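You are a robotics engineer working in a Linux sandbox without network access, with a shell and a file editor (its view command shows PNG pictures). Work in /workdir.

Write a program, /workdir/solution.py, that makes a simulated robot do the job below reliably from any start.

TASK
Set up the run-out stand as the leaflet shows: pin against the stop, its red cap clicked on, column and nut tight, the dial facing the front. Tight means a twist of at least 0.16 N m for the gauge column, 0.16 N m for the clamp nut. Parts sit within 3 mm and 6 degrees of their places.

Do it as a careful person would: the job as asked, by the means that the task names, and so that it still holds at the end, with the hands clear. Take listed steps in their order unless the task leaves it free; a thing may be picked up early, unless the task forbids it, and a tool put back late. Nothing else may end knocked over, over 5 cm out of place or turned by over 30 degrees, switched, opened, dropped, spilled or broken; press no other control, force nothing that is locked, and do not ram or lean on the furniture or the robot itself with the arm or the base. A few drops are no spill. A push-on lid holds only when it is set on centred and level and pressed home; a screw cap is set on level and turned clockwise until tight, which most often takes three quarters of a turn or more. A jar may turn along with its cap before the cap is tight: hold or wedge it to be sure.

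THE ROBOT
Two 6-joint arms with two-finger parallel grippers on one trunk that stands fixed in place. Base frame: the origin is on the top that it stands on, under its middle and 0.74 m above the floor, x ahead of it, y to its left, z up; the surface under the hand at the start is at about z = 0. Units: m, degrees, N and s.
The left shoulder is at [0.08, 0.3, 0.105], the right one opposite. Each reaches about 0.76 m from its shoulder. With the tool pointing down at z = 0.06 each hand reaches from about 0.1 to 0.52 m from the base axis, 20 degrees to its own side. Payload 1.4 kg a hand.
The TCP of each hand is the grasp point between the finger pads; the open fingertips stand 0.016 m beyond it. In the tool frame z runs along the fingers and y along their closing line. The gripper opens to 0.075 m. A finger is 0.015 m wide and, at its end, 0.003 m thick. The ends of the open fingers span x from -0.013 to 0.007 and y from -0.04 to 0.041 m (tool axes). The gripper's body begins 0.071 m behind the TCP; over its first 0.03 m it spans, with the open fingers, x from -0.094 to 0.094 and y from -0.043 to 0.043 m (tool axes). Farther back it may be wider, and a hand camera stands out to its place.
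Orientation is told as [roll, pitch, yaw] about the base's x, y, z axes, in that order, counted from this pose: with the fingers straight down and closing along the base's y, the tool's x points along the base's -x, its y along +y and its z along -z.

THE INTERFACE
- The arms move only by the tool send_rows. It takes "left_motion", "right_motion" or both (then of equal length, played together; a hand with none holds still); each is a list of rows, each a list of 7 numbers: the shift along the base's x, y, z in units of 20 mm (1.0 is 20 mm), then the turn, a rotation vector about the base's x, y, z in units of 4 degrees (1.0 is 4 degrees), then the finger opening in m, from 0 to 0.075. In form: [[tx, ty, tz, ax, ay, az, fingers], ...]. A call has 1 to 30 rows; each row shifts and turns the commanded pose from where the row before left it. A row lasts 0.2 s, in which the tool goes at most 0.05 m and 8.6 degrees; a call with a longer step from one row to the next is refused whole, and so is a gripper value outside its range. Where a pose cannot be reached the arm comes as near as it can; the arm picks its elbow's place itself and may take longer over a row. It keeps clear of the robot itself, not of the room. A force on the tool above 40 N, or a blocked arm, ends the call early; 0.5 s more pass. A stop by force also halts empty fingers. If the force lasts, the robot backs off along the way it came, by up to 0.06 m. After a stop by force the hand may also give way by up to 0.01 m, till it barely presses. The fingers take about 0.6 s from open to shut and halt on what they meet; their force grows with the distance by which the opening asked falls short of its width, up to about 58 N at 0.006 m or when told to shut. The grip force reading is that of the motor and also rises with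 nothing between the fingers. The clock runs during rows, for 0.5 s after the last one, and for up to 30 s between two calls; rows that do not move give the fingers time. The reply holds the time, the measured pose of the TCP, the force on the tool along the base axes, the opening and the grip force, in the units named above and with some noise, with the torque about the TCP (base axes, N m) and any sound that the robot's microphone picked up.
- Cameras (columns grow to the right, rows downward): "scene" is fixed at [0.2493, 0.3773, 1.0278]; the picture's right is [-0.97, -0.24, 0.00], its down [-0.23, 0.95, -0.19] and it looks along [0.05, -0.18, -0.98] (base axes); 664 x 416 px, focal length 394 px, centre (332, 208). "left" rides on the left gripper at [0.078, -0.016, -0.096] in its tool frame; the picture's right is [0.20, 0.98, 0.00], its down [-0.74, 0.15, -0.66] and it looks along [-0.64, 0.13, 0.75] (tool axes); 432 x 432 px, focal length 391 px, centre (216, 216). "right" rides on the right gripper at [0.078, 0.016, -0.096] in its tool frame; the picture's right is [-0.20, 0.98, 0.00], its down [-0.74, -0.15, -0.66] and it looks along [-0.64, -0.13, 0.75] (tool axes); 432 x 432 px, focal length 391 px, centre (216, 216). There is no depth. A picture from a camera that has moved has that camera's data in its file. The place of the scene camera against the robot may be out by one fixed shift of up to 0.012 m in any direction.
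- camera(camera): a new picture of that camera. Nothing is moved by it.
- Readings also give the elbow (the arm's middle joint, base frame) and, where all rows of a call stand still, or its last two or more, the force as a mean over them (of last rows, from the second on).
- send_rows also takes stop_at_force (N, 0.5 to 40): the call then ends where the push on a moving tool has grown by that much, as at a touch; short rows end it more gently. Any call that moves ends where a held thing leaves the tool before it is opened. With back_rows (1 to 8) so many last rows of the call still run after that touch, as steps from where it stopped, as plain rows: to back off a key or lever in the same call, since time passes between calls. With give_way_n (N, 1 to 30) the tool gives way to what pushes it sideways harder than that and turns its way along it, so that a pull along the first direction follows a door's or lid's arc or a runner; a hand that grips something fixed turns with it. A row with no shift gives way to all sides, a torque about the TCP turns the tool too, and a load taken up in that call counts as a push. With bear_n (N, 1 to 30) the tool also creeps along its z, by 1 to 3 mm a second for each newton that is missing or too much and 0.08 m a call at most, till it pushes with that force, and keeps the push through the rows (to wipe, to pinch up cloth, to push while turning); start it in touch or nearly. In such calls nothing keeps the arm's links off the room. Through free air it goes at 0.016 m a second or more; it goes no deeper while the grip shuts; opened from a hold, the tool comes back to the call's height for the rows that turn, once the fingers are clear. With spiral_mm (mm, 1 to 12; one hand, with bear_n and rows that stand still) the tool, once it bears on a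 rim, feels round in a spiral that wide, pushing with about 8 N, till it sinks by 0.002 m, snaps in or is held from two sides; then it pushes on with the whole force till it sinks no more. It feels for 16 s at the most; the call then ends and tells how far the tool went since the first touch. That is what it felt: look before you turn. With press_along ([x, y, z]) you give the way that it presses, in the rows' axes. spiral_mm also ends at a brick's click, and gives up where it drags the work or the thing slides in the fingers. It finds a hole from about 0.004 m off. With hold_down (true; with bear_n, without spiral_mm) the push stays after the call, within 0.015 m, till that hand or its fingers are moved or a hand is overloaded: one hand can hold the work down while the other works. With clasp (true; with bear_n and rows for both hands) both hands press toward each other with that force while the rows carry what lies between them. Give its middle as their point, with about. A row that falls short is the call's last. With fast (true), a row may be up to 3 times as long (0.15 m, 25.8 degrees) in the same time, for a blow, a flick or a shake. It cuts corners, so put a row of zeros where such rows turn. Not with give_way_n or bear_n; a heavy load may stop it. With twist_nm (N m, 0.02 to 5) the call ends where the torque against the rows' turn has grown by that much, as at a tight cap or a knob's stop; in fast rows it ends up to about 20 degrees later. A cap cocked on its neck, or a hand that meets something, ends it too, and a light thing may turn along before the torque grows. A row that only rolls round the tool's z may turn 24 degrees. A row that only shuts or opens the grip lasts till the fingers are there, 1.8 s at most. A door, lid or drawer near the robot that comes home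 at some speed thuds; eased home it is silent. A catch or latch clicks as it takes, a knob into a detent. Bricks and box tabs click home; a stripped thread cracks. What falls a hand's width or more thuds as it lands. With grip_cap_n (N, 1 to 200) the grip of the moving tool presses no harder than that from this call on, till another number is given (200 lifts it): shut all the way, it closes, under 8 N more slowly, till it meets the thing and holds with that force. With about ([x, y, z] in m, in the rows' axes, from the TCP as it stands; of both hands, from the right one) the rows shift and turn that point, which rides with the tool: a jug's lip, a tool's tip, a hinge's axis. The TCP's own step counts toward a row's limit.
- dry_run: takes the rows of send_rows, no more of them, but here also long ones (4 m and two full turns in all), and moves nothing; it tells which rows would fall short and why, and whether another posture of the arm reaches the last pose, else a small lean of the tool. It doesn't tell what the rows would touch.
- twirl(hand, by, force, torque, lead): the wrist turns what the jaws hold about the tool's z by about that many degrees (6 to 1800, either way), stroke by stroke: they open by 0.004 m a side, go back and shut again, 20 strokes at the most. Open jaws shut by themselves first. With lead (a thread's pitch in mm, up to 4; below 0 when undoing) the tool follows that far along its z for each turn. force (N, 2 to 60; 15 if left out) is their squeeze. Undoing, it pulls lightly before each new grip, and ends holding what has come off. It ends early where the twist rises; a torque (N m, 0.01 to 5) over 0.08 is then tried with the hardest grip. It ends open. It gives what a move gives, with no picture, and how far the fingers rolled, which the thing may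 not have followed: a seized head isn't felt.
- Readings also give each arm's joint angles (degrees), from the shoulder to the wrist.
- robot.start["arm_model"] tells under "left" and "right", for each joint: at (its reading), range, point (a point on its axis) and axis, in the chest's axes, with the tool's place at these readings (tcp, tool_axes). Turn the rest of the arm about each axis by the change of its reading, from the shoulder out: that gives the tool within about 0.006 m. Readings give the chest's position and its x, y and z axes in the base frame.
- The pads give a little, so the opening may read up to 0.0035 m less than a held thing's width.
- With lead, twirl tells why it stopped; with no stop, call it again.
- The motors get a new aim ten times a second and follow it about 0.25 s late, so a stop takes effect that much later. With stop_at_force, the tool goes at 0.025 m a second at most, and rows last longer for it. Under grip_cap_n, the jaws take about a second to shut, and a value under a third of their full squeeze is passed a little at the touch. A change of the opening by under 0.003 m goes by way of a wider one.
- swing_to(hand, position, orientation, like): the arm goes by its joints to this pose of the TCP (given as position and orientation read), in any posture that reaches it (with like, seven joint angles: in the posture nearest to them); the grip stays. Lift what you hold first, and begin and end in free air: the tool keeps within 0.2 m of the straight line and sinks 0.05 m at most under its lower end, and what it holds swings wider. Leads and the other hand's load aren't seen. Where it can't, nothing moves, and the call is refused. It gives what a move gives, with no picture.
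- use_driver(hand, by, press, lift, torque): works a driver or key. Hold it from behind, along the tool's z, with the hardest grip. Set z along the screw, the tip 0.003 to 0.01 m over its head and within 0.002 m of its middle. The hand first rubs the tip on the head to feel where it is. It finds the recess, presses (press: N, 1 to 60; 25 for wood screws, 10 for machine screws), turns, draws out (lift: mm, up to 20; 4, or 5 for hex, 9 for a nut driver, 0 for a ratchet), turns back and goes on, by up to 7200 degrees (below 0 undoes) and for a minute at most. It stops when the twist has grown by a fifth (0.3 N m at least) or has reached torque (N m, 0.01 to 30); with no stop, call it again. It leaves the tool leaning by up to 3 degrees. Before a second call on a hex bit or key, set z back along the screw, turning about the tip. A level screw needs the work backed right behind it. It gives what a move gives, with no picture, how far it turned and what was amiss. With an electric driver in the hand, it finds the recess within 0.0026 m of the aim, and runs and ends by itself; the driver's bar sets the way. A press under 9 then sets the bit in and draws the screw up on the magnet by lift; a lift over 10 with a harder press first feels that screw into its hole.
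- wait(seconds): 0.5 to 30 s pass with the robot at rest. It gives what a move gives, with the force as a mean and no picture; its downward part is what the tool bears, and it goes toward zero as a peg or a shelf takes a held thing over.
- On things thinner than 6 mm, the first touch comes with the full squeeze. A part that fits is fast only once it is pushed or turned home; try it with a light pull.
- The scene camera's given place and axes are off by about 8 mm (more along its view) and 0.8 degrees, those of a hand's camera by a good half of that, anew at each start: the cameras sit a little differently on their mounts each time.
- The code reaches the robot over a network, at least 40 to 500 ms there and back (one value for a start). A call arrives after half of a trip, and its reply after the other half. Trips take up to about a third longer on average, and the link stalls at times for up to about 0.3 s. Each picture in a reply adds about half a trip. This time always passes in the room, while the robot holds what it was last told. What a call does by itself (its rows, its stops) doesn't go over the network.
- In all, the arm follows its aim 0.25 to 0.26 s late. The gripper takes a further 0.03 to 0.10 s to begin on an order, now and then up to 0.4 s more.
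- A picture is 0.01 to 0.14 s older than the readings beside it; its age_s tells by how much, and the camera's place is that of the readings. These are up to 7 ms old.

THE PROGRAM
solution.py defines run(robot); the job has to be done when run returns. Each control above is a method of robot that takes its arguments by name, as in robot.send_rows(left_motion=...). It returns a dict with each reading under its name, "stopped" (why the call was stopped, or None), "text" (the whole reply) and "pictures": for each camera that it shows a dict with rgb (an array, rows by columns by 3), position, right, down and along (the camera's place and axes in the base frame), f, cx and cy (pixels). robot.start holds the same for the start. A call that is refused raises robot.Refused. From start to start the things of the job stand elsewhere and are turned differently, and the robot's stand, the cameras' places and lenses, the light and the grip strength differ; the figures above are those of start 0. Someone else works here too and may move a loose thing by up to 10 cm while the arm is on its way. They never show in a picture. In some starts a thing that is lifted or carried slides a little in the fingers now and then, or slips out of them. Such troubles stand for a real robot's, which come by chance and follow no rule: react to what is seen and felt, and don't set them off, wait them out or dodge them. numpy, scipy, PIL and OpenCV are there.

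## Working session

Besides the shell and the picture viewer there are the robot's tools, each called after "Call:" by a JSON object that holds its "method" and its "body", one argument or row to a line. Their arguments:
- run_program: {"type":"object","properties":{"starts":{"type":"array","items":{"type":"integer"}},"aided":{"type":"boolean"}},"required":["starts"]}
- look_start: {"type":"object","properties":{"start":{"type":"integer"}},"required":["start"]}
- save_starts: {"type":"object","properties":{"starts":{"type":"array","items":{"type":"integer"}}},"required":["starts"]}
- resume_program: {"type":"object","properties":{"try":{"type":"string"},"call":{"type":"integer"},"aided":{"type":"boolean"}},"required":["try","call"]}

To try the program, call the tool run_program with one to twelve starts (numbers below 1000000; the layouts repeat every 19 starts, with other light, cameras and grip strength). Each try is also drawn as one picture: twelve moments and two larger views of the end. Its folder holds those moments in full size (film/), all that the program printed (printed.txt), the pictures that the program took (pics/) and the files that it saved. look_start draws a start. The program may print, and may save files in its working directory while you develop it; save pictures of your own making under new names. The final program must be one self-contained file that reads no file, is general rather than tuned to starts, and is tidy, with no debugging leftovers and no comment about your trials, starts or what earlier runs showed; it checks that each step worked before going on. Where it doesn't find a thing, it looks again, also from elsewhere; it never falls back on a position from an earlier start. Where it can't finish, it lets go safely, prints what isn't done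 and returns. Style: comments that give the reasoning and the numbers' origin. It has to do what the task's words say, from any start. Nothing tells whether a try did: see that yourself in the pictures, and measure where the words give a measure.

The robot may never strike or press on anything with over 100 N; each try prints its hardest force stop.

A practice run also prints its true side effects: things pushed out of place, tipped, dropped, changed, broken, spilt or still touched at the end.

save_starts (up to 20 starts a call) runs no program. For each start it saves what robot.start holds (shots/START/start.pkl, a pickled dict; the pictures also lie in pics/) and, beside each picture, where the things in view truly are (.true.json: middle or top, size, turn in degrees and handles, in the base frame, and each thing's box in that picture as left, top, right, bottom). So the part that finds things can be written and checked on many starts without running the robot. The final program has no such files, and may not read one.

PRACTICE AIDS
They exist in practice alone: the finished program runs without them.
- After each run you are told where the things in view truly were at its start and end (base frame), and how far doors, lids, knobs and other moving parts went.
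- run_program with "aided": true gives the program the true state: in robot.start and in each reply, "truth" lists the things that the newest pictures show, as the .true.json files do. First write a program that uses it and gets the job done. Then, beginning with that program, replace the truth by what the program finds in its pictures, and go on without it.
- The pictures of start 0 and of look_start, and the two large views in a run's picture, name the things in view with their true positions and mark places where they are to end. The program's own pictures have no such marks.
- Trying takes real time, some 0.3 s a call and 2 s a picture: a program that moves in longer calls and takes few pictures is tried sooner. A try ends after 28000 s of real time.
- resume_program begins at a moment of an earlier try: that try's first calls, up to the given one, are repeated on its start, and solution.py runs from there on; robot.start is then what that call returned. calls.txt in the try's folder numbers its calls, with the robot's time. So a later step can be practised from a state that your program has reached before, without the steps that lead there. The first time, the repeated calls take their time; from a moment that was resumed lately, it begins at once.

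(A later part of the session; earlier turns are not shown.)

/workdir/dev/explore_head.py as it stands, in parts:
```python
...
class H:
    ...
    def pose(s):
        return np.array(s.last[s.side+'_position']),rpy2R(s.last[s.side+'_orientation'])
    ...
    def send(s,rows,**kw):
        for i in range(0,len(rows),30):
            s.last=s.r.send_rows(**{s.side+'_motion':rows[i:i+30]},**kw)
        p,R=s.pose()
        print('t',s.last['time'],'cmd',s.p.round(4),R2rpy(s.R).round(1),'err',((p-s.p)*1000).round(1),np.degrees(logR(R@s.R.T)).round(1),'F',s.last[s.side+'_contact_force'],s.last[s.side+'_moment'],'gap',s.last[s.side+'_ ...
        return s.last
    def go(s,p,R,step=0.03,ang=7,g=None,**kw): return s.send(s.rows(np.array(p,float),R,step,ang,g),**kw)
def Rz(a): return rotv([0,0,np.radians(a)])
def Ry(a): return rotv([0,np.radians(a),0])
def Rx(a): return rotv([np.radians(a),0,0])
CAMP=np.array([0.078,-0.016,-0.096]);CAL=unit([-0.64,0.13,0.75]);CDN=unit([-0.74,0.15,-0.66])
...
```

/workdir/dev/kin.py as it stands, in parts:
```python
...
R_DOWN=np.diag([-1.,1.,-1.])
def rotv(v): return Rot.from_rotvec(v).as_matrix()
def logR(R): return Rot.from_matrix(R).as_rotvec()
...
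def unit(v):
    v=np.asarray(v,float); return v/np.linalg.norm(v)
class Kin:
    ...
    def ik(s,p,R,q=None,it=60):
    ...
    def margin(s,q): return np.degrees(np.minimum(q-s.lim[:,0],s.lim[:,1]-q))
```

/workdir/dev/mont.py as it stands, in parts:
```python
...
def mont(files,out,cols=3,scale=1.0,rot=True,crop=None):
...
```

View /workdir/tmp/a.png

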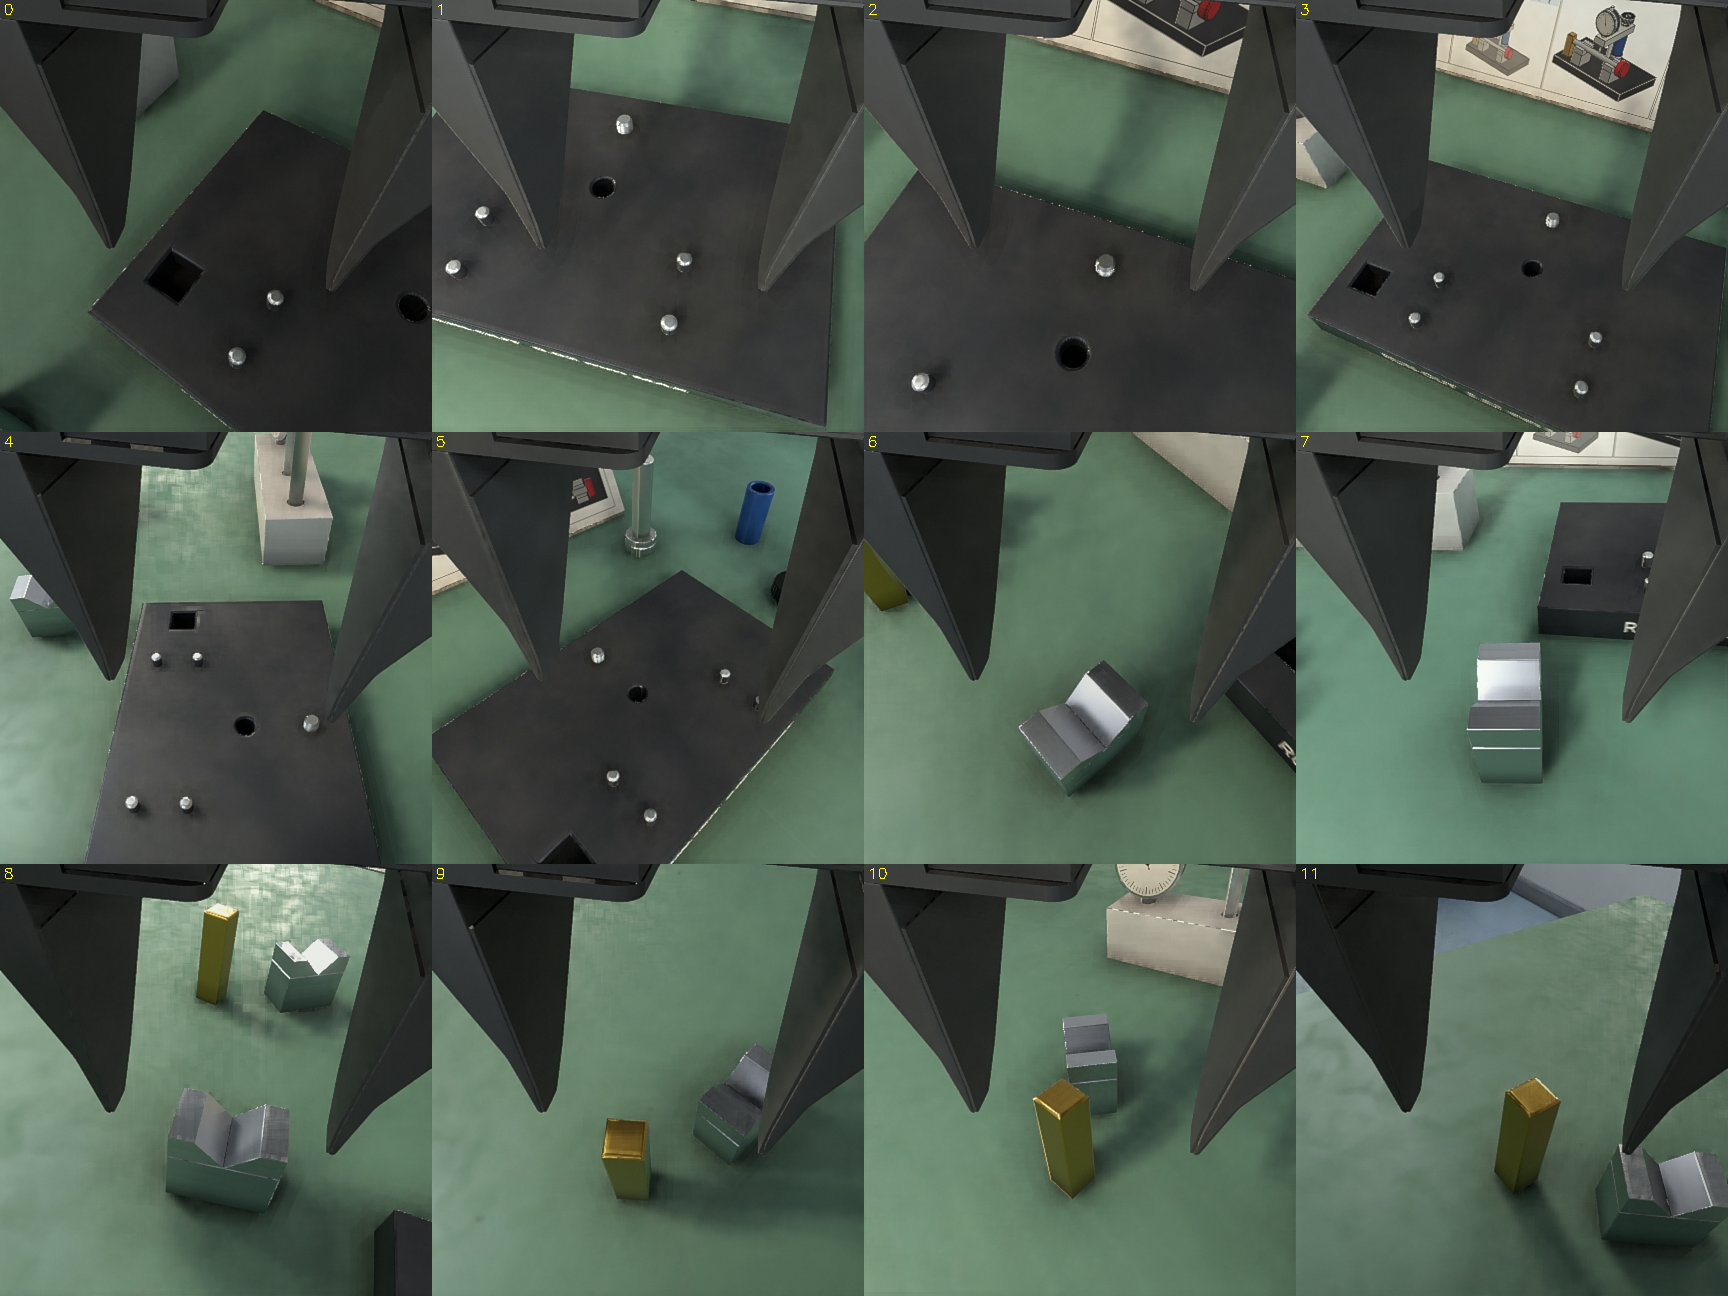

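View /workdir/tmp/b.png

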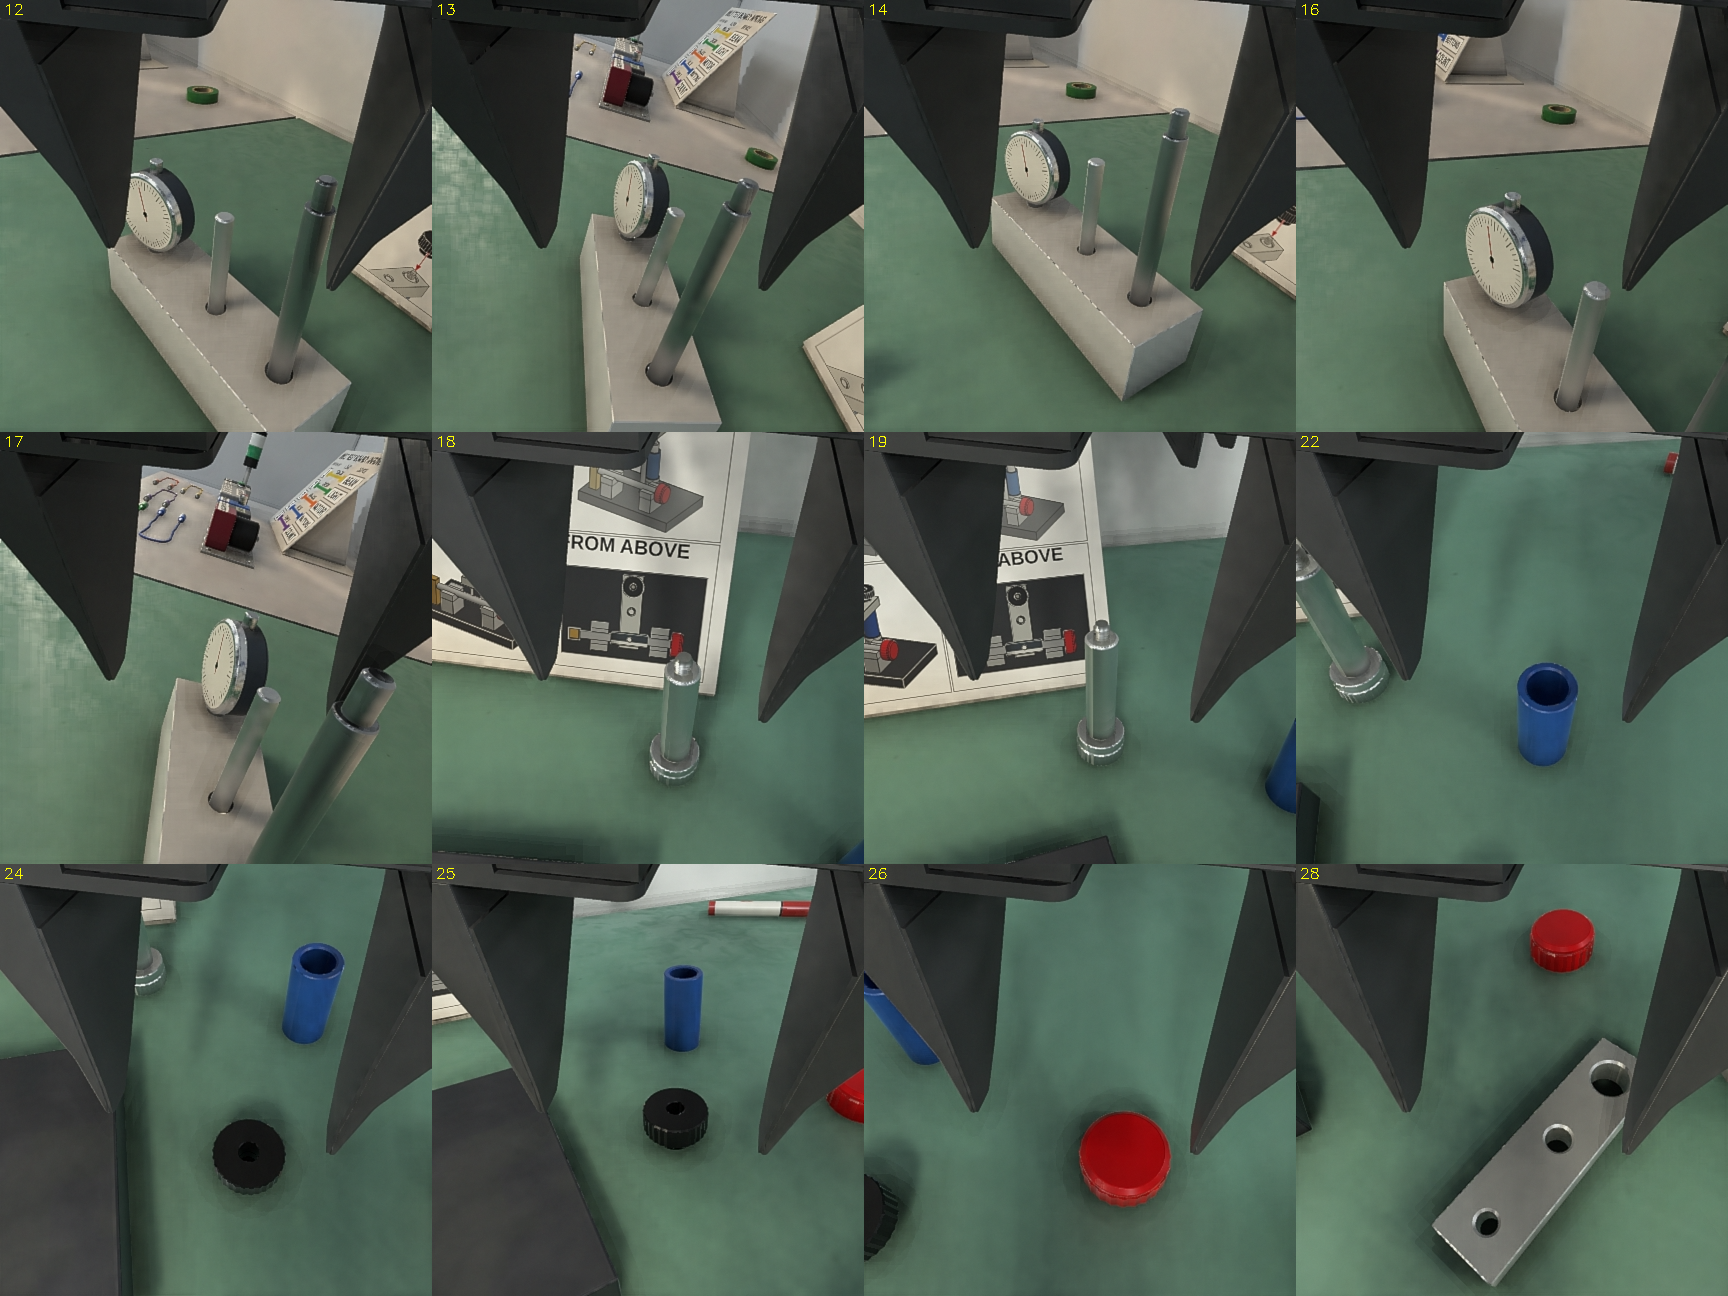

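```bash
cd /workdir; python3 - <<'E'
import cv2,sys,numpy as np,pickle
sys.path.insert(0,'dev');from mont import mont
L=pickle.load(open('runs/007_start4/log.pkl','rb'))
def c(n,x,y,w=160,g=1.0):
    im=L[n]['pic']['rgb'][::-1,::-1,::-1]
    x=int(np.clip(x-w//2,0,432-w));y=int(np.clip(y-w//2,0,432-w))
    o=cv2.resize(im[y:y+w,x:x+w],(480,480),interpolation=cv2.INTER_CUBIC)
    return np.clip(o.astype(float)*g,0,255).astype(np.uint8)
mont([c(0,215,300,160,1.8),c(2,230,310,140,1.8),c(8,228,285,150),c(19,238,262,160),c(25,243,255,100,2),c(16,215,250,140),c(17,330,300,200),c(28,270,100,100),c(22,250,280,130)],'tmp/a.png',3,1,False)
E
```

```text
(no output)
```

View /workdir/tmp/a.png

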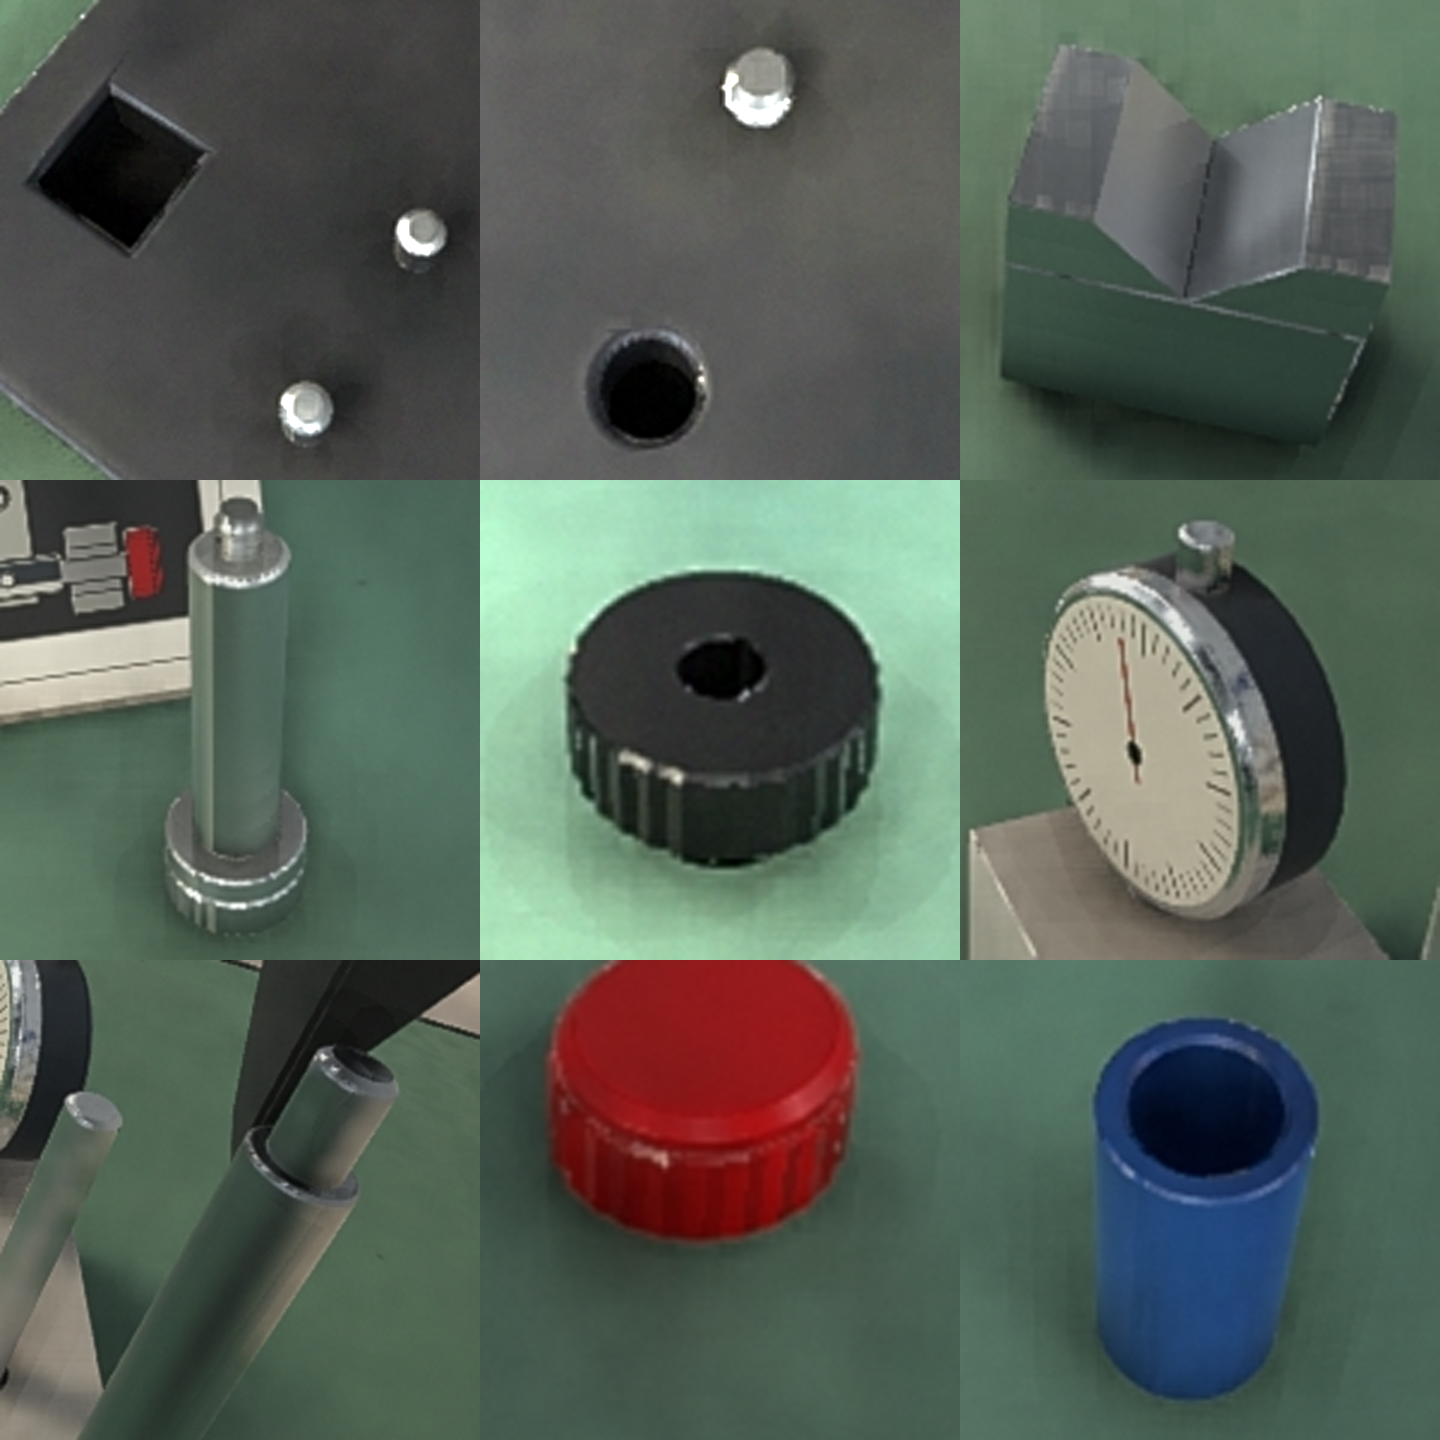

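```bash
cd /workdir; python3 - <<'E'
import cv2,numpy as np
H=cv2.getPerspectiveTransform(np.float32([(1109,1194),(1601,1241),(1556,1529),(1105,1474)]),np.float32([(-104,66),(104,66),(104,-66),(-104,-66)]))
for n,p in dict(stop=(1147,1417),v1=(1232,1425),v2=(1433,1447),dial=(1331,1437),rod=(1338,1349),nut=(1345,1269),cap0=(1471,1452),cap1=(1510,1458),pin0=(1168,1419),armend=(1346,1232)).items():
    print(n,cv2.perspectiveTransform(np.float32([[p]]),H).round(1))
E
cat dev/kin.py dev/explore_head.py > solution.py; cat >> solution.py <<'E'
def run(robot):
    T=robot.camera(camera='scene')['truth']
    G={}
    for t in T: G.setdefault(t['name'],t)
    B=G['stand base'];side='left' if B['centre'][1]>0 else 'right';sg=1 if side=='left' else -1
    h=H(robot,side);camp=CAMP*[1,sg,1];cal=CAL*[1,sg,1];cdn=CDN*[1,sg,1]
    log=[];rng=np.random.default_rng(int(B['centre'][0]*1e4))
    def shot(name):
        r=robot.camera(camera=side);c=r['pictures'][side]
        log.append(dict(name=name,pic=c,q=h.q(),pose=h.pose(),cmd=(h.p,h.R),gap=h.last[side+'_finger_gap'],F=h.last[side+'_contact_force'],M=h.last[side+'_moment'],truth=r['truth']))
    az=np.degrees(np.arctan2(B['centre'][1]-0.3*sg,B['centre'][0]-0.06))
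    p0,R0=h.pose()
    h.go(p0+[0,0,0.0],R0)
    a0=np.degrees(np.arctan2(p0[1]-0.3*sg,p0[0]-0.06))
    h.go(np.array([0.06,0.3*sg,0])+Rz(a0)@[0.2,0,0.16],Rz(a0)@Ry(-8)@R_DOWN)
    for g in [0.075,0.05,0.03,0.015,0.0,0.075]:
        h.g=g;h.send([[0,0,0,0,0,0,g]]*4);shot('fingers')
    for a in np.linspace(a0,az,4)[1:]:
        h.go(np.array([0.06,0.3*sg,0])+Rz(a)@[0.2,0,0.16],Rz(a)@Ry(-8)@R_DOWN)
    n=0
    while n<45:
        R=Rz(az)@Rx(rng.uniform(-35,35))@Ry(rng.uniform(-30,12))@Rz(rng.uniform(-90,90))@R_DOWN
        if logR(R@h.R.T)@logR(R@h.R.T)>1.3: continue
        tgt=np.array(B['centre'])+Rz(B['yaw'])@[rng.uniform(-.03,.02),rng.uniform(-.02,.02),0]
        d=unit(R@(cal-0.2*cdn));z=rng.uniform(0.075,0.17);cz=z+(R@camp)[2]
        if d[2]>-0.55: continue
        p=tgt-d*(tgt[2]-cz)/d[2]-R@camp
        if np.linalg.norm(p[:2]-B['centre'][:2])>0.13: continue
        ok=True;w=logR(R@h.R.T)
        for u in np.linspace(0.1,1,6):
            q,e=h.k.ik(h.p+u*(p-h.p),rotv(u*w)@h.R,h.q(),it=20)
            if e>1e-4 or h.k.margin(q).min()<3: ok=False;break
        if not ok: continue
        h.go(p,R);h.send([[0,0,0,0,0,0,h.g]]);shot('base');n+=1
    st={k:v for k,v in robot.start.items() if k!='pictures'}
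    pickle.dump(dict(log=log,start=st,side=side,B=B),open('log.pkl','wb'))
E
```

```text
stop [[[-84.7 -35. ]]]
v1 [[[-45.2 -34. ]]]
v2 [[[ 45.5 -33.4]]]
dial [[[ -0.1 -34.3]]]
rod [[[-0.2  7.4]]]
nut [[[-0.  43.4]]]
cap0 [[[ 62.4 -33.7]]]
cap1 [[[ 79.6 -34.4]]]
pin0 [[[-74.9 -34.7]]]
armend [[[-0.9 59.5]]]
```

Call:
{"method": "run_program", "body": {
  "starts": [1,9,15],
  "aided": true
}}

```text
start 1: the program ran to its end; ended at 135 s after 153 calls; force stops 0; side effects: none; picture: runs/008_start1/film.png
truly, at the start (base frame, m): stand base middle [0.304, 0.226, 0.016], turned -132.0 degrees; vee block middle [0.438, 0.302, 0.02], turned -143.0 degrees; vee block middle [0.29, 0.451, 0.02], turned -84.0 degrees; end stop middle [0.417, 0.392, 0.031], turned -128.0 degrees; stepped test pin middle [0.523, 0.309, 0.083], turned -135.0 degrees; guide rod middle [0.561, 0.347, 0.065], turned -135.0 degrees; height sleeve middle [0.241, -0.025, 0.025], turned -153.0 degrees; gauge arm middle [0.031, 0.122, 0.008], turned 100.0 degrees; dial gauge middle [0.611, 0.396, 0.061], turned -123.0 degrees; turning cap middle [0.116, 0.044, 0.009], turned -108.0 degrees; gauge column middle [0.311, 0.04, 0.045], turned -113.0 degrees; clamp nut middle [0.164, 0.109, 0.01], turned -122.0 degrees; marker pen middle [0.262, -0.346, 0.009], turned -165.0 degrees; leaflet middle [0.509, -0.039, 0.133], turned -130.0 degrees
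truly, at the end (base frame, m): stand base middle [0.304, 0.226, 0.016], turned -132.0 degrees; vee block middle [0.438, 0.302, 0.02], turned -143.0 degrees; vee block middle [0.29, 0.451, 0.02], turned -84.0 degrees; end stop middle [0.417, 0.392, 0.031], turned -128.0 degrees; stepped test pin middle [0.523, 0.309, 0.083], turned -135.0 degrees; guide rod middle [0.561, 0.347, 0.065], turned -135.0 degrees; height sleeve middle [0.241, -0.025, 0.025], turned -153.0 degrees; gauge arm middle [0.031, 0.122, 0.008], turned 100.0 degrees; dial gauge middle [0.611, 0.396, 0.061], turned -123.0 degrees; turning cap middle [0.116, 0.044, 0.009], turned -108.0 degrees; gauge column middle [0.311, 0.04, 0.045], turned -113.0 degrees; clamp nut middle [0.164, 0.109, 0.01], turned -122.0 degrees; marker pen middle [0.262, -0.346, 0.009], turned -165.0 degrees; gauge holder middle [0.567, 0.352, 0.023], turned -135.0 degrees; leaflet middle [0.509, -0.039, 0.133], turned -130.0 degrees
 ] err [-1.2  1.1 -1. ] [ 0.6  0.3 -0.4] F [0.8, 0.7, 0.5] [-0.01, 0.0, -0.03] gap 0.0745 None []
t 117.0 cmd [0.3027 0.2121 0.0769] [ 5.8  7.3 69. ] err [ 0.4 -2.1  1. ] [-1.2 -0.6 -1.3] F [-0.5, 0.2, 0.9] [-0.01, -0.04, 0.0] gap 0.0745 None []
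t 117.7 cmd [0.3027 0.2121 0.0769] [ 5.8  7.3 69. ] err [ 1.1 -1.5  0.3] [-0.6 -0.5  0.1] F [0.9, 0.1, 0.9] [-0.02, -0.02, -0.01] gap 0.0745 None []
t 119.7 cmd [0.2854 0.234  0.1219] [-12.6  19.3  35.4] err [ 2.   1.2 -2.6] [ 1.1 -0.1  1.1] F [-1.4, -0.5, -1.0] [0.01, 0.0, -0.01] gap 0.0745 None []
t 120.5 cmd [0.2854 0.234  0.1219] [-12.6  19.3  35.4] err [ 0.9  0.5 -1.9] [ 0.5 -0.2  0.4] F [-1.2, 0.1, 0.3] [0.07, -0.02, 0.05] gap 0.0745 None []
t 121.8 cmd [0.2987 0.2204 0.1194] [-12.2  16.4  48.8] err [-1.6 -1.  -0.4] [-0.3  0.2 -0.4] F [1.3, -0.1, 0.3] [0.0, 0.04, -0.01] gap 0.0745 None []
t 122.5 cmd [0.2987 0.2204 0.1194] [-12.2  16.4  48.8] err [-1.  -1.2 -0.7] [-0.3  0.4 -0.1] F [-0.2, 0.2, -0.9] [-0.04, -0.01, -0.03] gap 0.0745 None []
t 124.8 cmd [0.1815 0.2096 0.1619] [ -8.8 -23.1  13.5] err [ 0.8 -6.2 -0.2] [-1.4  0.4 -0.6] F [0.3, -0.3, 0.5] [-0.03, 0.01, -0.01] gap 0.0745 None []
t 125.6 cmd [0.1815 0.2096 0.1619] [ -8.8 -23.1  13.5] err [ 2.1 -3.7 -0.4] [-0.7 -0.1  0. ] F [0.7, -0.2, 0.6] [-0.06, 0.0, -0.05] gap 0.0745 None []
t 126.6 cmd [0.2084 0.2166 0.1268] [-13.8 -16.9  14.6] err [-2.   3.3 -1.3] [1.3 0.7 2. ] F [0.0, 0.6, -0.6] [0.01, 0.05, 0.0] gap 0.0745 None []
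t 127.4 cmd [0.2084 0.2166 0.1268] [-13.8 -16.9  14.6] err [ 0.   0.1 -0.7] [0.3 0.2 0.9] F [0.0, -0.8, 0.1] [0.03, 0.0, 0.0] gap 0.0745 None []
t 129.5 cmd [0.2125 0.2543 0.1682] [-34.7  13.   42.2] err [ 2.3  2.5 -3.8] [1.3 0.1 0.7] F [0.0, -0.9, -0.1] [0.02, 0.02, 0.05] gap 0.0745 None []
t 130.2 cmd [0.2125 0.2543 0.1682] [-34.7  13.   42.2] err [ 1.9  1.  -1.9] [0.5 0.1 0.6] F [-0.9, -1.4, -0.5] [0.02, -0.01, 0.02] gap 0.0745 None []
t 131.9 cmd [0.2293 0.3049 0.1576] [-31.    0.8  19.5] err [ 3.5 -2.3  0.6] [-0.5 -0.   1.1] F [-0.4, -1.2, -0.9] [0.0, -0.02, 0.0] gap 0.0745 None []
t 132.7 cmd [0.2293 0.3049 0.1576] [-31.    0.8  19.5] err [ 3.1 -1.6  0.4] [-0.4 -0.3  0.7] F [1.1, 0.1, 0.3] [-0.03, 0.03, 0.02] gap 0.0745 None []
t 134.3 cmd [0.3015 0.2285 0.076 ] [-11.    9.8  10.3] err [-1.3 -3.1  1.5] [-1.3  0.2 -0.2] F [-1.7, 0.3, -0.4] [0.0, 0.05, -0.02] gap 0.0745 None []
t 135.1 cmd [0.3015 0.2285 0.076 ] [-11.    9.8  10.3] err [-1.  -2.1  1. ] [-0.6  0.3  0.2] F [-2.2, 0.9, -0.9] [-0.02, -0.01, -0.01] gap 0.0745 None []

start 9: the program ran to its end; ended at 156 s after 153 calls; force stops 0; side effects: none; picture: runs/008_start9/film.png
truly, at the start (base frame, m): stand base middle [0.3, 0.216, 0.016], turned -126.0 degrees; vee block middle [0.23, 0.381, 0.02], turned -141.0 degrees; vee block middle [0.388, 0.418, 0.02], turned -69.0 degrees; end stop middle [0.426, 0.537, 0.031], turned -125.0 degrees; stepped test pin middle [0.492, 0.25, 0.083], turned -132.0 degrees; guide rod middle [0.528, 0.29, 0.065], turned -132.0 degrees; height sleeve middle [0.193, -0.042, 0.025], turned -126.0 degrees; gauge arm middle [0.084, 0.164, 0.008], turned 143.0 degrees; dial gauge middle [0.575, 0.342, 0.061], turned -120.0 degrees; turning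 cap middle [0.166, 0.017, 0.009], turned -125.0 degrees; gauge column middle [0.243, 0.037, 0.045], turned -155.0 degrees; clamp nut middle [0.149, 0.091, 0.01], turned -144.0 degrees; marker pen middle [0.262, -0.346, 0.009], turned -165.0 degrees; leaflet middle [0.497, 0.012, 0.133], turned -127.0 degrees
truly, at the end (base frame, m): stand base middle [0.3, 0.216, 0.016], turned -126.0 degrees; vee block middle [0.23, 0.381, 0.02], turned -141.0 degrees; vee block middle [0.388, 0.418, 0.02], turned -69.0 degrees; end stop middle [0.426, 0.537, 0.031], turned -125.0 degrees; stepped test pin middle [0.492, 0.25, 0.083], turned -132.0 degrees; guide rod middle [0.528, 0.29, 0.065], turned -132.0 degrees; height sleeve middle [0.193, -0.042, 0.025], turned -126.0 degrees; gauge arm middle [0.084, 0.164, 0.008], turned 143.0 degrees; dial gauge middle [0.575, 0.342, 0.061], turned -120.0 degrees; marker pen middle [0.262, -0.346, 0.009], turned -165.0 degrees; leaflet middle [0.497, 0.012, 0.133], turned -127.0 degrees; gauge holder middle [0.533, 0.296, 0.023], turned -132.0 degrees
2.1  1.3 -1.7] [ 0.6 -0.3 -0.2] F [-1.5, -0.7, -0.4] [0.06, 0.03, 0.02] gap 0.0746 None []
t 133.7 cmd [0.2671 0.2542 0.1497] [-30.8  12.2  30. ] err [ 3.4 -1.8  1.6] [-1.  -0.1  0.7] F [0.5, 0.3, -0.9] [-0.01, -0.02, 0.01] gap 0.0746 None []
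t 134.6 cmd [0.2671 0.2542 0.1497] [-30.8  12.2  30. ] err [ 2.2 -1.   0.9] [-0.9 -0.4 -0.1] F [-0.2, 0.6, -1.6] [-0.05, -0.02, 0.0] gap 0.0746 None []
t 136.6 cmd [0.2852 0.1696 0.1162] [ 5.5  1.3 50.2] err [ 3.  -4.3  1.3] [-1.9 -1.  -2.5] F [-1.5, -0.3, -1.6] [0.02, -0.07, 0.0] gap 0.0746 None []
t 137.5 cmd [0.2852 0.1696 0.1162] [ 5.5  1.3 50.2] err [ 2.2 -2.   1.1] [-0.6 -0.8 -1.3] F [-1.8, 1.1, -1.4] [0.01, 0.0, -0.01] gap 0.0746 None []
t 139.0 cmd [0.2898 0.2231 0.0857] [ 0.1 -6.1 53.6] err [-2.3 -1.7  1.5] [-0.4  1.2  0.1] F [0.9, -0.1, 0.3] [-0.04, -0.01, 0.01] gap 0.0746 None []
t 139.8 cmd [0.2898 0.2231 0.0857] [ 0.1 -6.1 53.6] err [ 1.1 -1.   1.1] [-0.4  0.2 -0.3] F [2.1, -0.4, 0.2] [-0.01, 0.06, -0.02] gap 0.0746 None []
t 142.7 cmd [0.2902 0.2039 0.1142] [  0.1   2.7 -10.8] err [ 2.9 -0.9  0.9] [-0.2 -0.7  1.1] F [-1.6, 0.8, -0.8] [-0.02, -0.03, 0.03] gap 0.0746 None []
t 143.6 cmd [0.2902 0.2039 0.1142] [  0.1   2.7 -10.8] err [ 2.4 -0.9  1.4] [-0.1 -0.3 -0.1] F [-0.3, 0.4, -0.9] [-0.02, 0.02, 0.05] gap 0.0746 None []
t 145.8 cmd [0.2676 0.2184 0.0932] [ -4.7 -13.8  23.2] err [-2.7 -1.2  1.4] [-0.1  0.8 -1.9] F [0.3, 0.3, 0.4] [0.01, 0.04, -0.01] gap 0.0746 None []
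t 146.6 cmd [0.2676 0.2184 0.0932] [ -4.7 -13.8  23.2] err [-0.9 -1.2  1.1] [-0.2  0.3 -1.5] F [0.9, -1.1, 1.4] [0.02, 0.02, -0.03] gap 0.0746 None []
t 148.9 cmd [0.1841 0.2515 0.1427] [  9.  -21.4 -22.2] err [ 3.6 -5.2  0.8] [-1.6  0.   0. ] F [0.2, 0.4, -0.7] [-0.08, -0.02, -0.01] gap 0.0746 None []
t 149.7 cmd [0.1841 0.2515 0.1427] [  9.  -21.4 -22.2] err [ 2.  -2.7  0.7] [-0.9  0.3 -0.3] F [0.1, -0.1, -0.9] [-0.03, -0.01, 0.04] gap 0.0746 None []
t 151.7 cmd [0.2673 0.2204 0.0874] [-2.2 -3.  -1. ] err [-0.4  1.6  1.3] [ 0.2  0.  -1.6] F [-1.4, 0.5, -1.5] [0.01, -0.01, -0.03] gap 0.0746 None []
t 152.6 cmd [0.2673 0.2204 0.0874] [-2.2 -3.  -1. ] err [-0.2  0.5  1.1] [ 0.1  0.1 -1.4] F [-0.7, -0.1, -0.5] [0.0, -0.01, -0.03] gap 0.0746 None []
t 155.1 cmd [0.2587 0.1948 0.1407] [-12.4   6.6  47.7] err [2.2 1.4 1.3] [ 0.6 -1.6 -2.4] F [1.2, -1.3, 0.6] [0.0, -0.02, -0.03] gap 0.0746 None []
t 155.9 cmd [0.2587 0.1948 0.1407] [-12.4   6.6  47.7] err [2.4 0.8 1.5] [ 0.3 -1.2 -1.1] F [-0.1, -0.8, 0.3] [0.04, -0.02, -0.03] gap 0.0746 None []

start 15: the program ran to its end; ended at 143 s after 153 calls; force stops 0; side effects: none; picture: runs/008_start15/film.png
truly, at the start (base frame, m): stand base middle [0.365, -0.149, 0.016], turned -48.0 degrees; vee block middle [0.213, -0.229, 0.02], turned -9.0 degrees; vee block middle [0.163, -0.124, 0.02], turned 76.0 degrees; end stop middle [0.049, -0.094, 0.031], turned -35.0 degrees; stepped test pin middle [0.232, 0.002, 0.083], turned -45.0 degrees; guide rod middle [0.194, 0.04, 0.065], turned -45.0 degrees; height sleeve middle [0.63, -0.307, 0.025], turned -66.0 degrees; gauge arm middle [0.438, -0.457, 0.008], turned -172.0 degrees; dial gauge middle [0.144, 0.09, 0.061], turned -33.0 degrees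; turning cap middle [0.411, -0.339, 0.009], turned -65.0 degrees; gauge column middle [0.522, -0.219, 0.045], turned -48.0 degrees; clamp nut middle [0.466, -0.309, 0.01], turned -33.0 degrees; gauge holder middle [0.188, 0.046, 0.023], turned -45.0 degrees; leaflet middle [0.547, -0.034, 0.133], turned -45.0 degrees
truly, at the end (base frame, m): stand base middle [0.365, -0.149, 0.016], turned -48.0 degrees; vee block middle [0.213, -0.229, 0.02], turned -9.0 degrees; vee block middle [0.163, -0.124, 0.02], turned 76.0 degrees; end stop middle [0.049, -0.094, 0.031], turned -35.0 degrees; stepped test pin middle [0.232, 0.002, 0.083], turned -45.0 degrees; guide rod middle [0.194, 0.04, 0.065], turned -45.0 degrees; height sleeve middle [0.63, -0.307, 0.025], turned -66.0 degrees; gauge arm middle [0.438, -0.457, 0.008], turned -172.0 degrees; dial gauge middle [0.144, 0.09, 0.061], turned -33.0 degrees; turning cap middle [0.411, -0.339, 0.009], turned -65.0 degrees; gauge column middle [0.522, -0.219, 0.045], turned -48.0 degrees; clamp nut middle [0.466, -0.309, 0.01], turned -33.0 degrees; leaflet middle [0.547, -0.034, 0.133], turned -45.0 degrees; gauge holder middle [0.188, 0.046, 0.023], turned -45.0 degrees
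-0.5 -0.5] F [-1.0, -1.1, -0.2] [-0.02, -0.05, -0.01] gap 0.0745 None []
t 122.5 cmd [ 0.3077 -0.1993  0.1385] [-4.9 -5.1 58.2] err [-2.3  1.3 -1.6] [-0.6  0.7 -1.4] F [1.2, 0.8, 0.4] [-0.02, -0.01, -0.01] gap 0.0745 None []
t 123.3 cmd [ 0.3077 -0.1993  0.1385] [-4.9 -5.1 58.2] err [-0.5  1.4 -2. ] [-0.6  0.4 -0.5] F [1.4, 0.3, 0.3] [-0.05, 0.0, -0.02] gap 0.0745 None []
t 125.1 cmd [ 0.3238 -0.1721  0.128 ] [ 3.7 -9.5 27.7] err [-2.1 -2.2  0. ] [-1.   0.   1.4] F [-1.5, 0.6, 0.4] [-0.05, -0.02, 0.02] gap 0.0745 None []
t 125.9 cmd [ 0.3238 -0.1721  0.128 ] [ 3.7 -9.5 27.7] err [-1.5 -0.4 -0.2] [-0.7 -0.1  0.3] F [0.4, -0.3, 1.3] [-0.05, 0.0, 0.02] gap 0.0745 None []
t 127.5 cmd [ 0.3452 -0.1466  0.0913] [-15.3  -6.5  40.8] err [-3.9  2.9  0. ] [ 1.   1.2 -0.3] F [-0.4, -0.8, -0.2] [0.0, 0.05, 0.0] gap 0.0745 None []
t 128.3 cmd [ 0.3452 -0.1466  0.0913] [-15.3  -6.5  40.8] err [-1.7  1.5  0.4] [ 0.5  0.5 -0.3] F [-1.6, -0.8, -0.2] [0.0, 0.0, -0.03] gap 0.0745 None []
t 130.8 cmd [ 0.3448 -0.1429  0.1162] [  3.2  -5.3 -10. ] err [ 2.9 -1.8 -3.4] [-1.  -0.6  1.5] F [1.6, 0.8, 1.0] [0.03, -0.02, -0.02] gap 0.0745 None []
t 131.6 cmd [ 0.3448 -0.1429  0.1162] [  3.2  -5.3 -10. ] err [ 2.8 -0.7 -3.1] [-0.7 -0.4  0.7] F [1.0, 0.3, -0.7] [-0.02, 0.01, 0.02] gap 0.0745 None []
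t 134.2 cmd [ 0.2959 -0.2558  0.1192] [ 17.1 -25.5  38.9] err [ 2.8 -1.7 -1.9] [-1.   0.1 -2.2] F [1.0, -0.6, 0.3] [-0.01, 0.03, 0.0] gap 0.0745 None []
t 135.1 cmd [ 0.2959 -0.2558  0.1192] [ 17.1 -25.5  38.9] err [ 1.  -1.  -1.8] [-0.4 -0.3 -0.5] F [0.9, -0.1, -0.5] [-0.03, -0.04, -0.02] gap 0.0745 None []
t 136.9 cmd [ 0.3468 -0.1956  0.1216] [30.9 -1.8 16.8] err [ 4.6  0.7 -4.5] [-0.5 -2.1  1.2] F [-0.6, 0.2, -1.4] [-0.02, 0.04, 0.02] gap 0.0745 None []
t 137.7 cmd [ 0.3468 -0.1956  0.1216] [30.9 -1.8 16.8] err [ 2.1  1.5 -3.2] [-0.5 -1.   0.4] F [-1.8, -0.5, -0.5] [-0.01, -0.04, 0.01] gap 0.0745 None []
t 139.7 cmd [ 0.3653 -0.1285  0.0824] [-7.  6. 32.] err [ 2.1  7.4 -1.3] [2.2 0.2 0.7] F [-2.2, -0.2, -0.8] [0.03, 0.04, 0.03] gap 0.0745 None []
t 140.5 cmd [ 0.3653 -0.1285  0.0824] [-7.  6. 32.] err [ 1.7  4.1 -0.1] [ 0.8 -0.   0.5] F [-1.3, -0.9, -0.4] [0.01, 0.01, 0.03] gap 0.0745 None []
t 141.9 cmd [ 0.3301 -0.1419  0.1124] [-20.5   2.4  35.2] err [-1.8  3.3 -3.6] [0.6 1.6 0.8] F [1.0, 0.8, 0.4] [0.0, 0.0, 0.05] gap 0.0745 None []
t 142.7 cmd [ 0.3301 -0.1419  0.1124] [-20.5   2.4  35.2] err [ 0.2  2.4 -3.1] [0.1 0.9 0.7] F [2.0, 0.6, -0.1] [0.03, 0.05, 0.02] gap 0.0745 None []
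```

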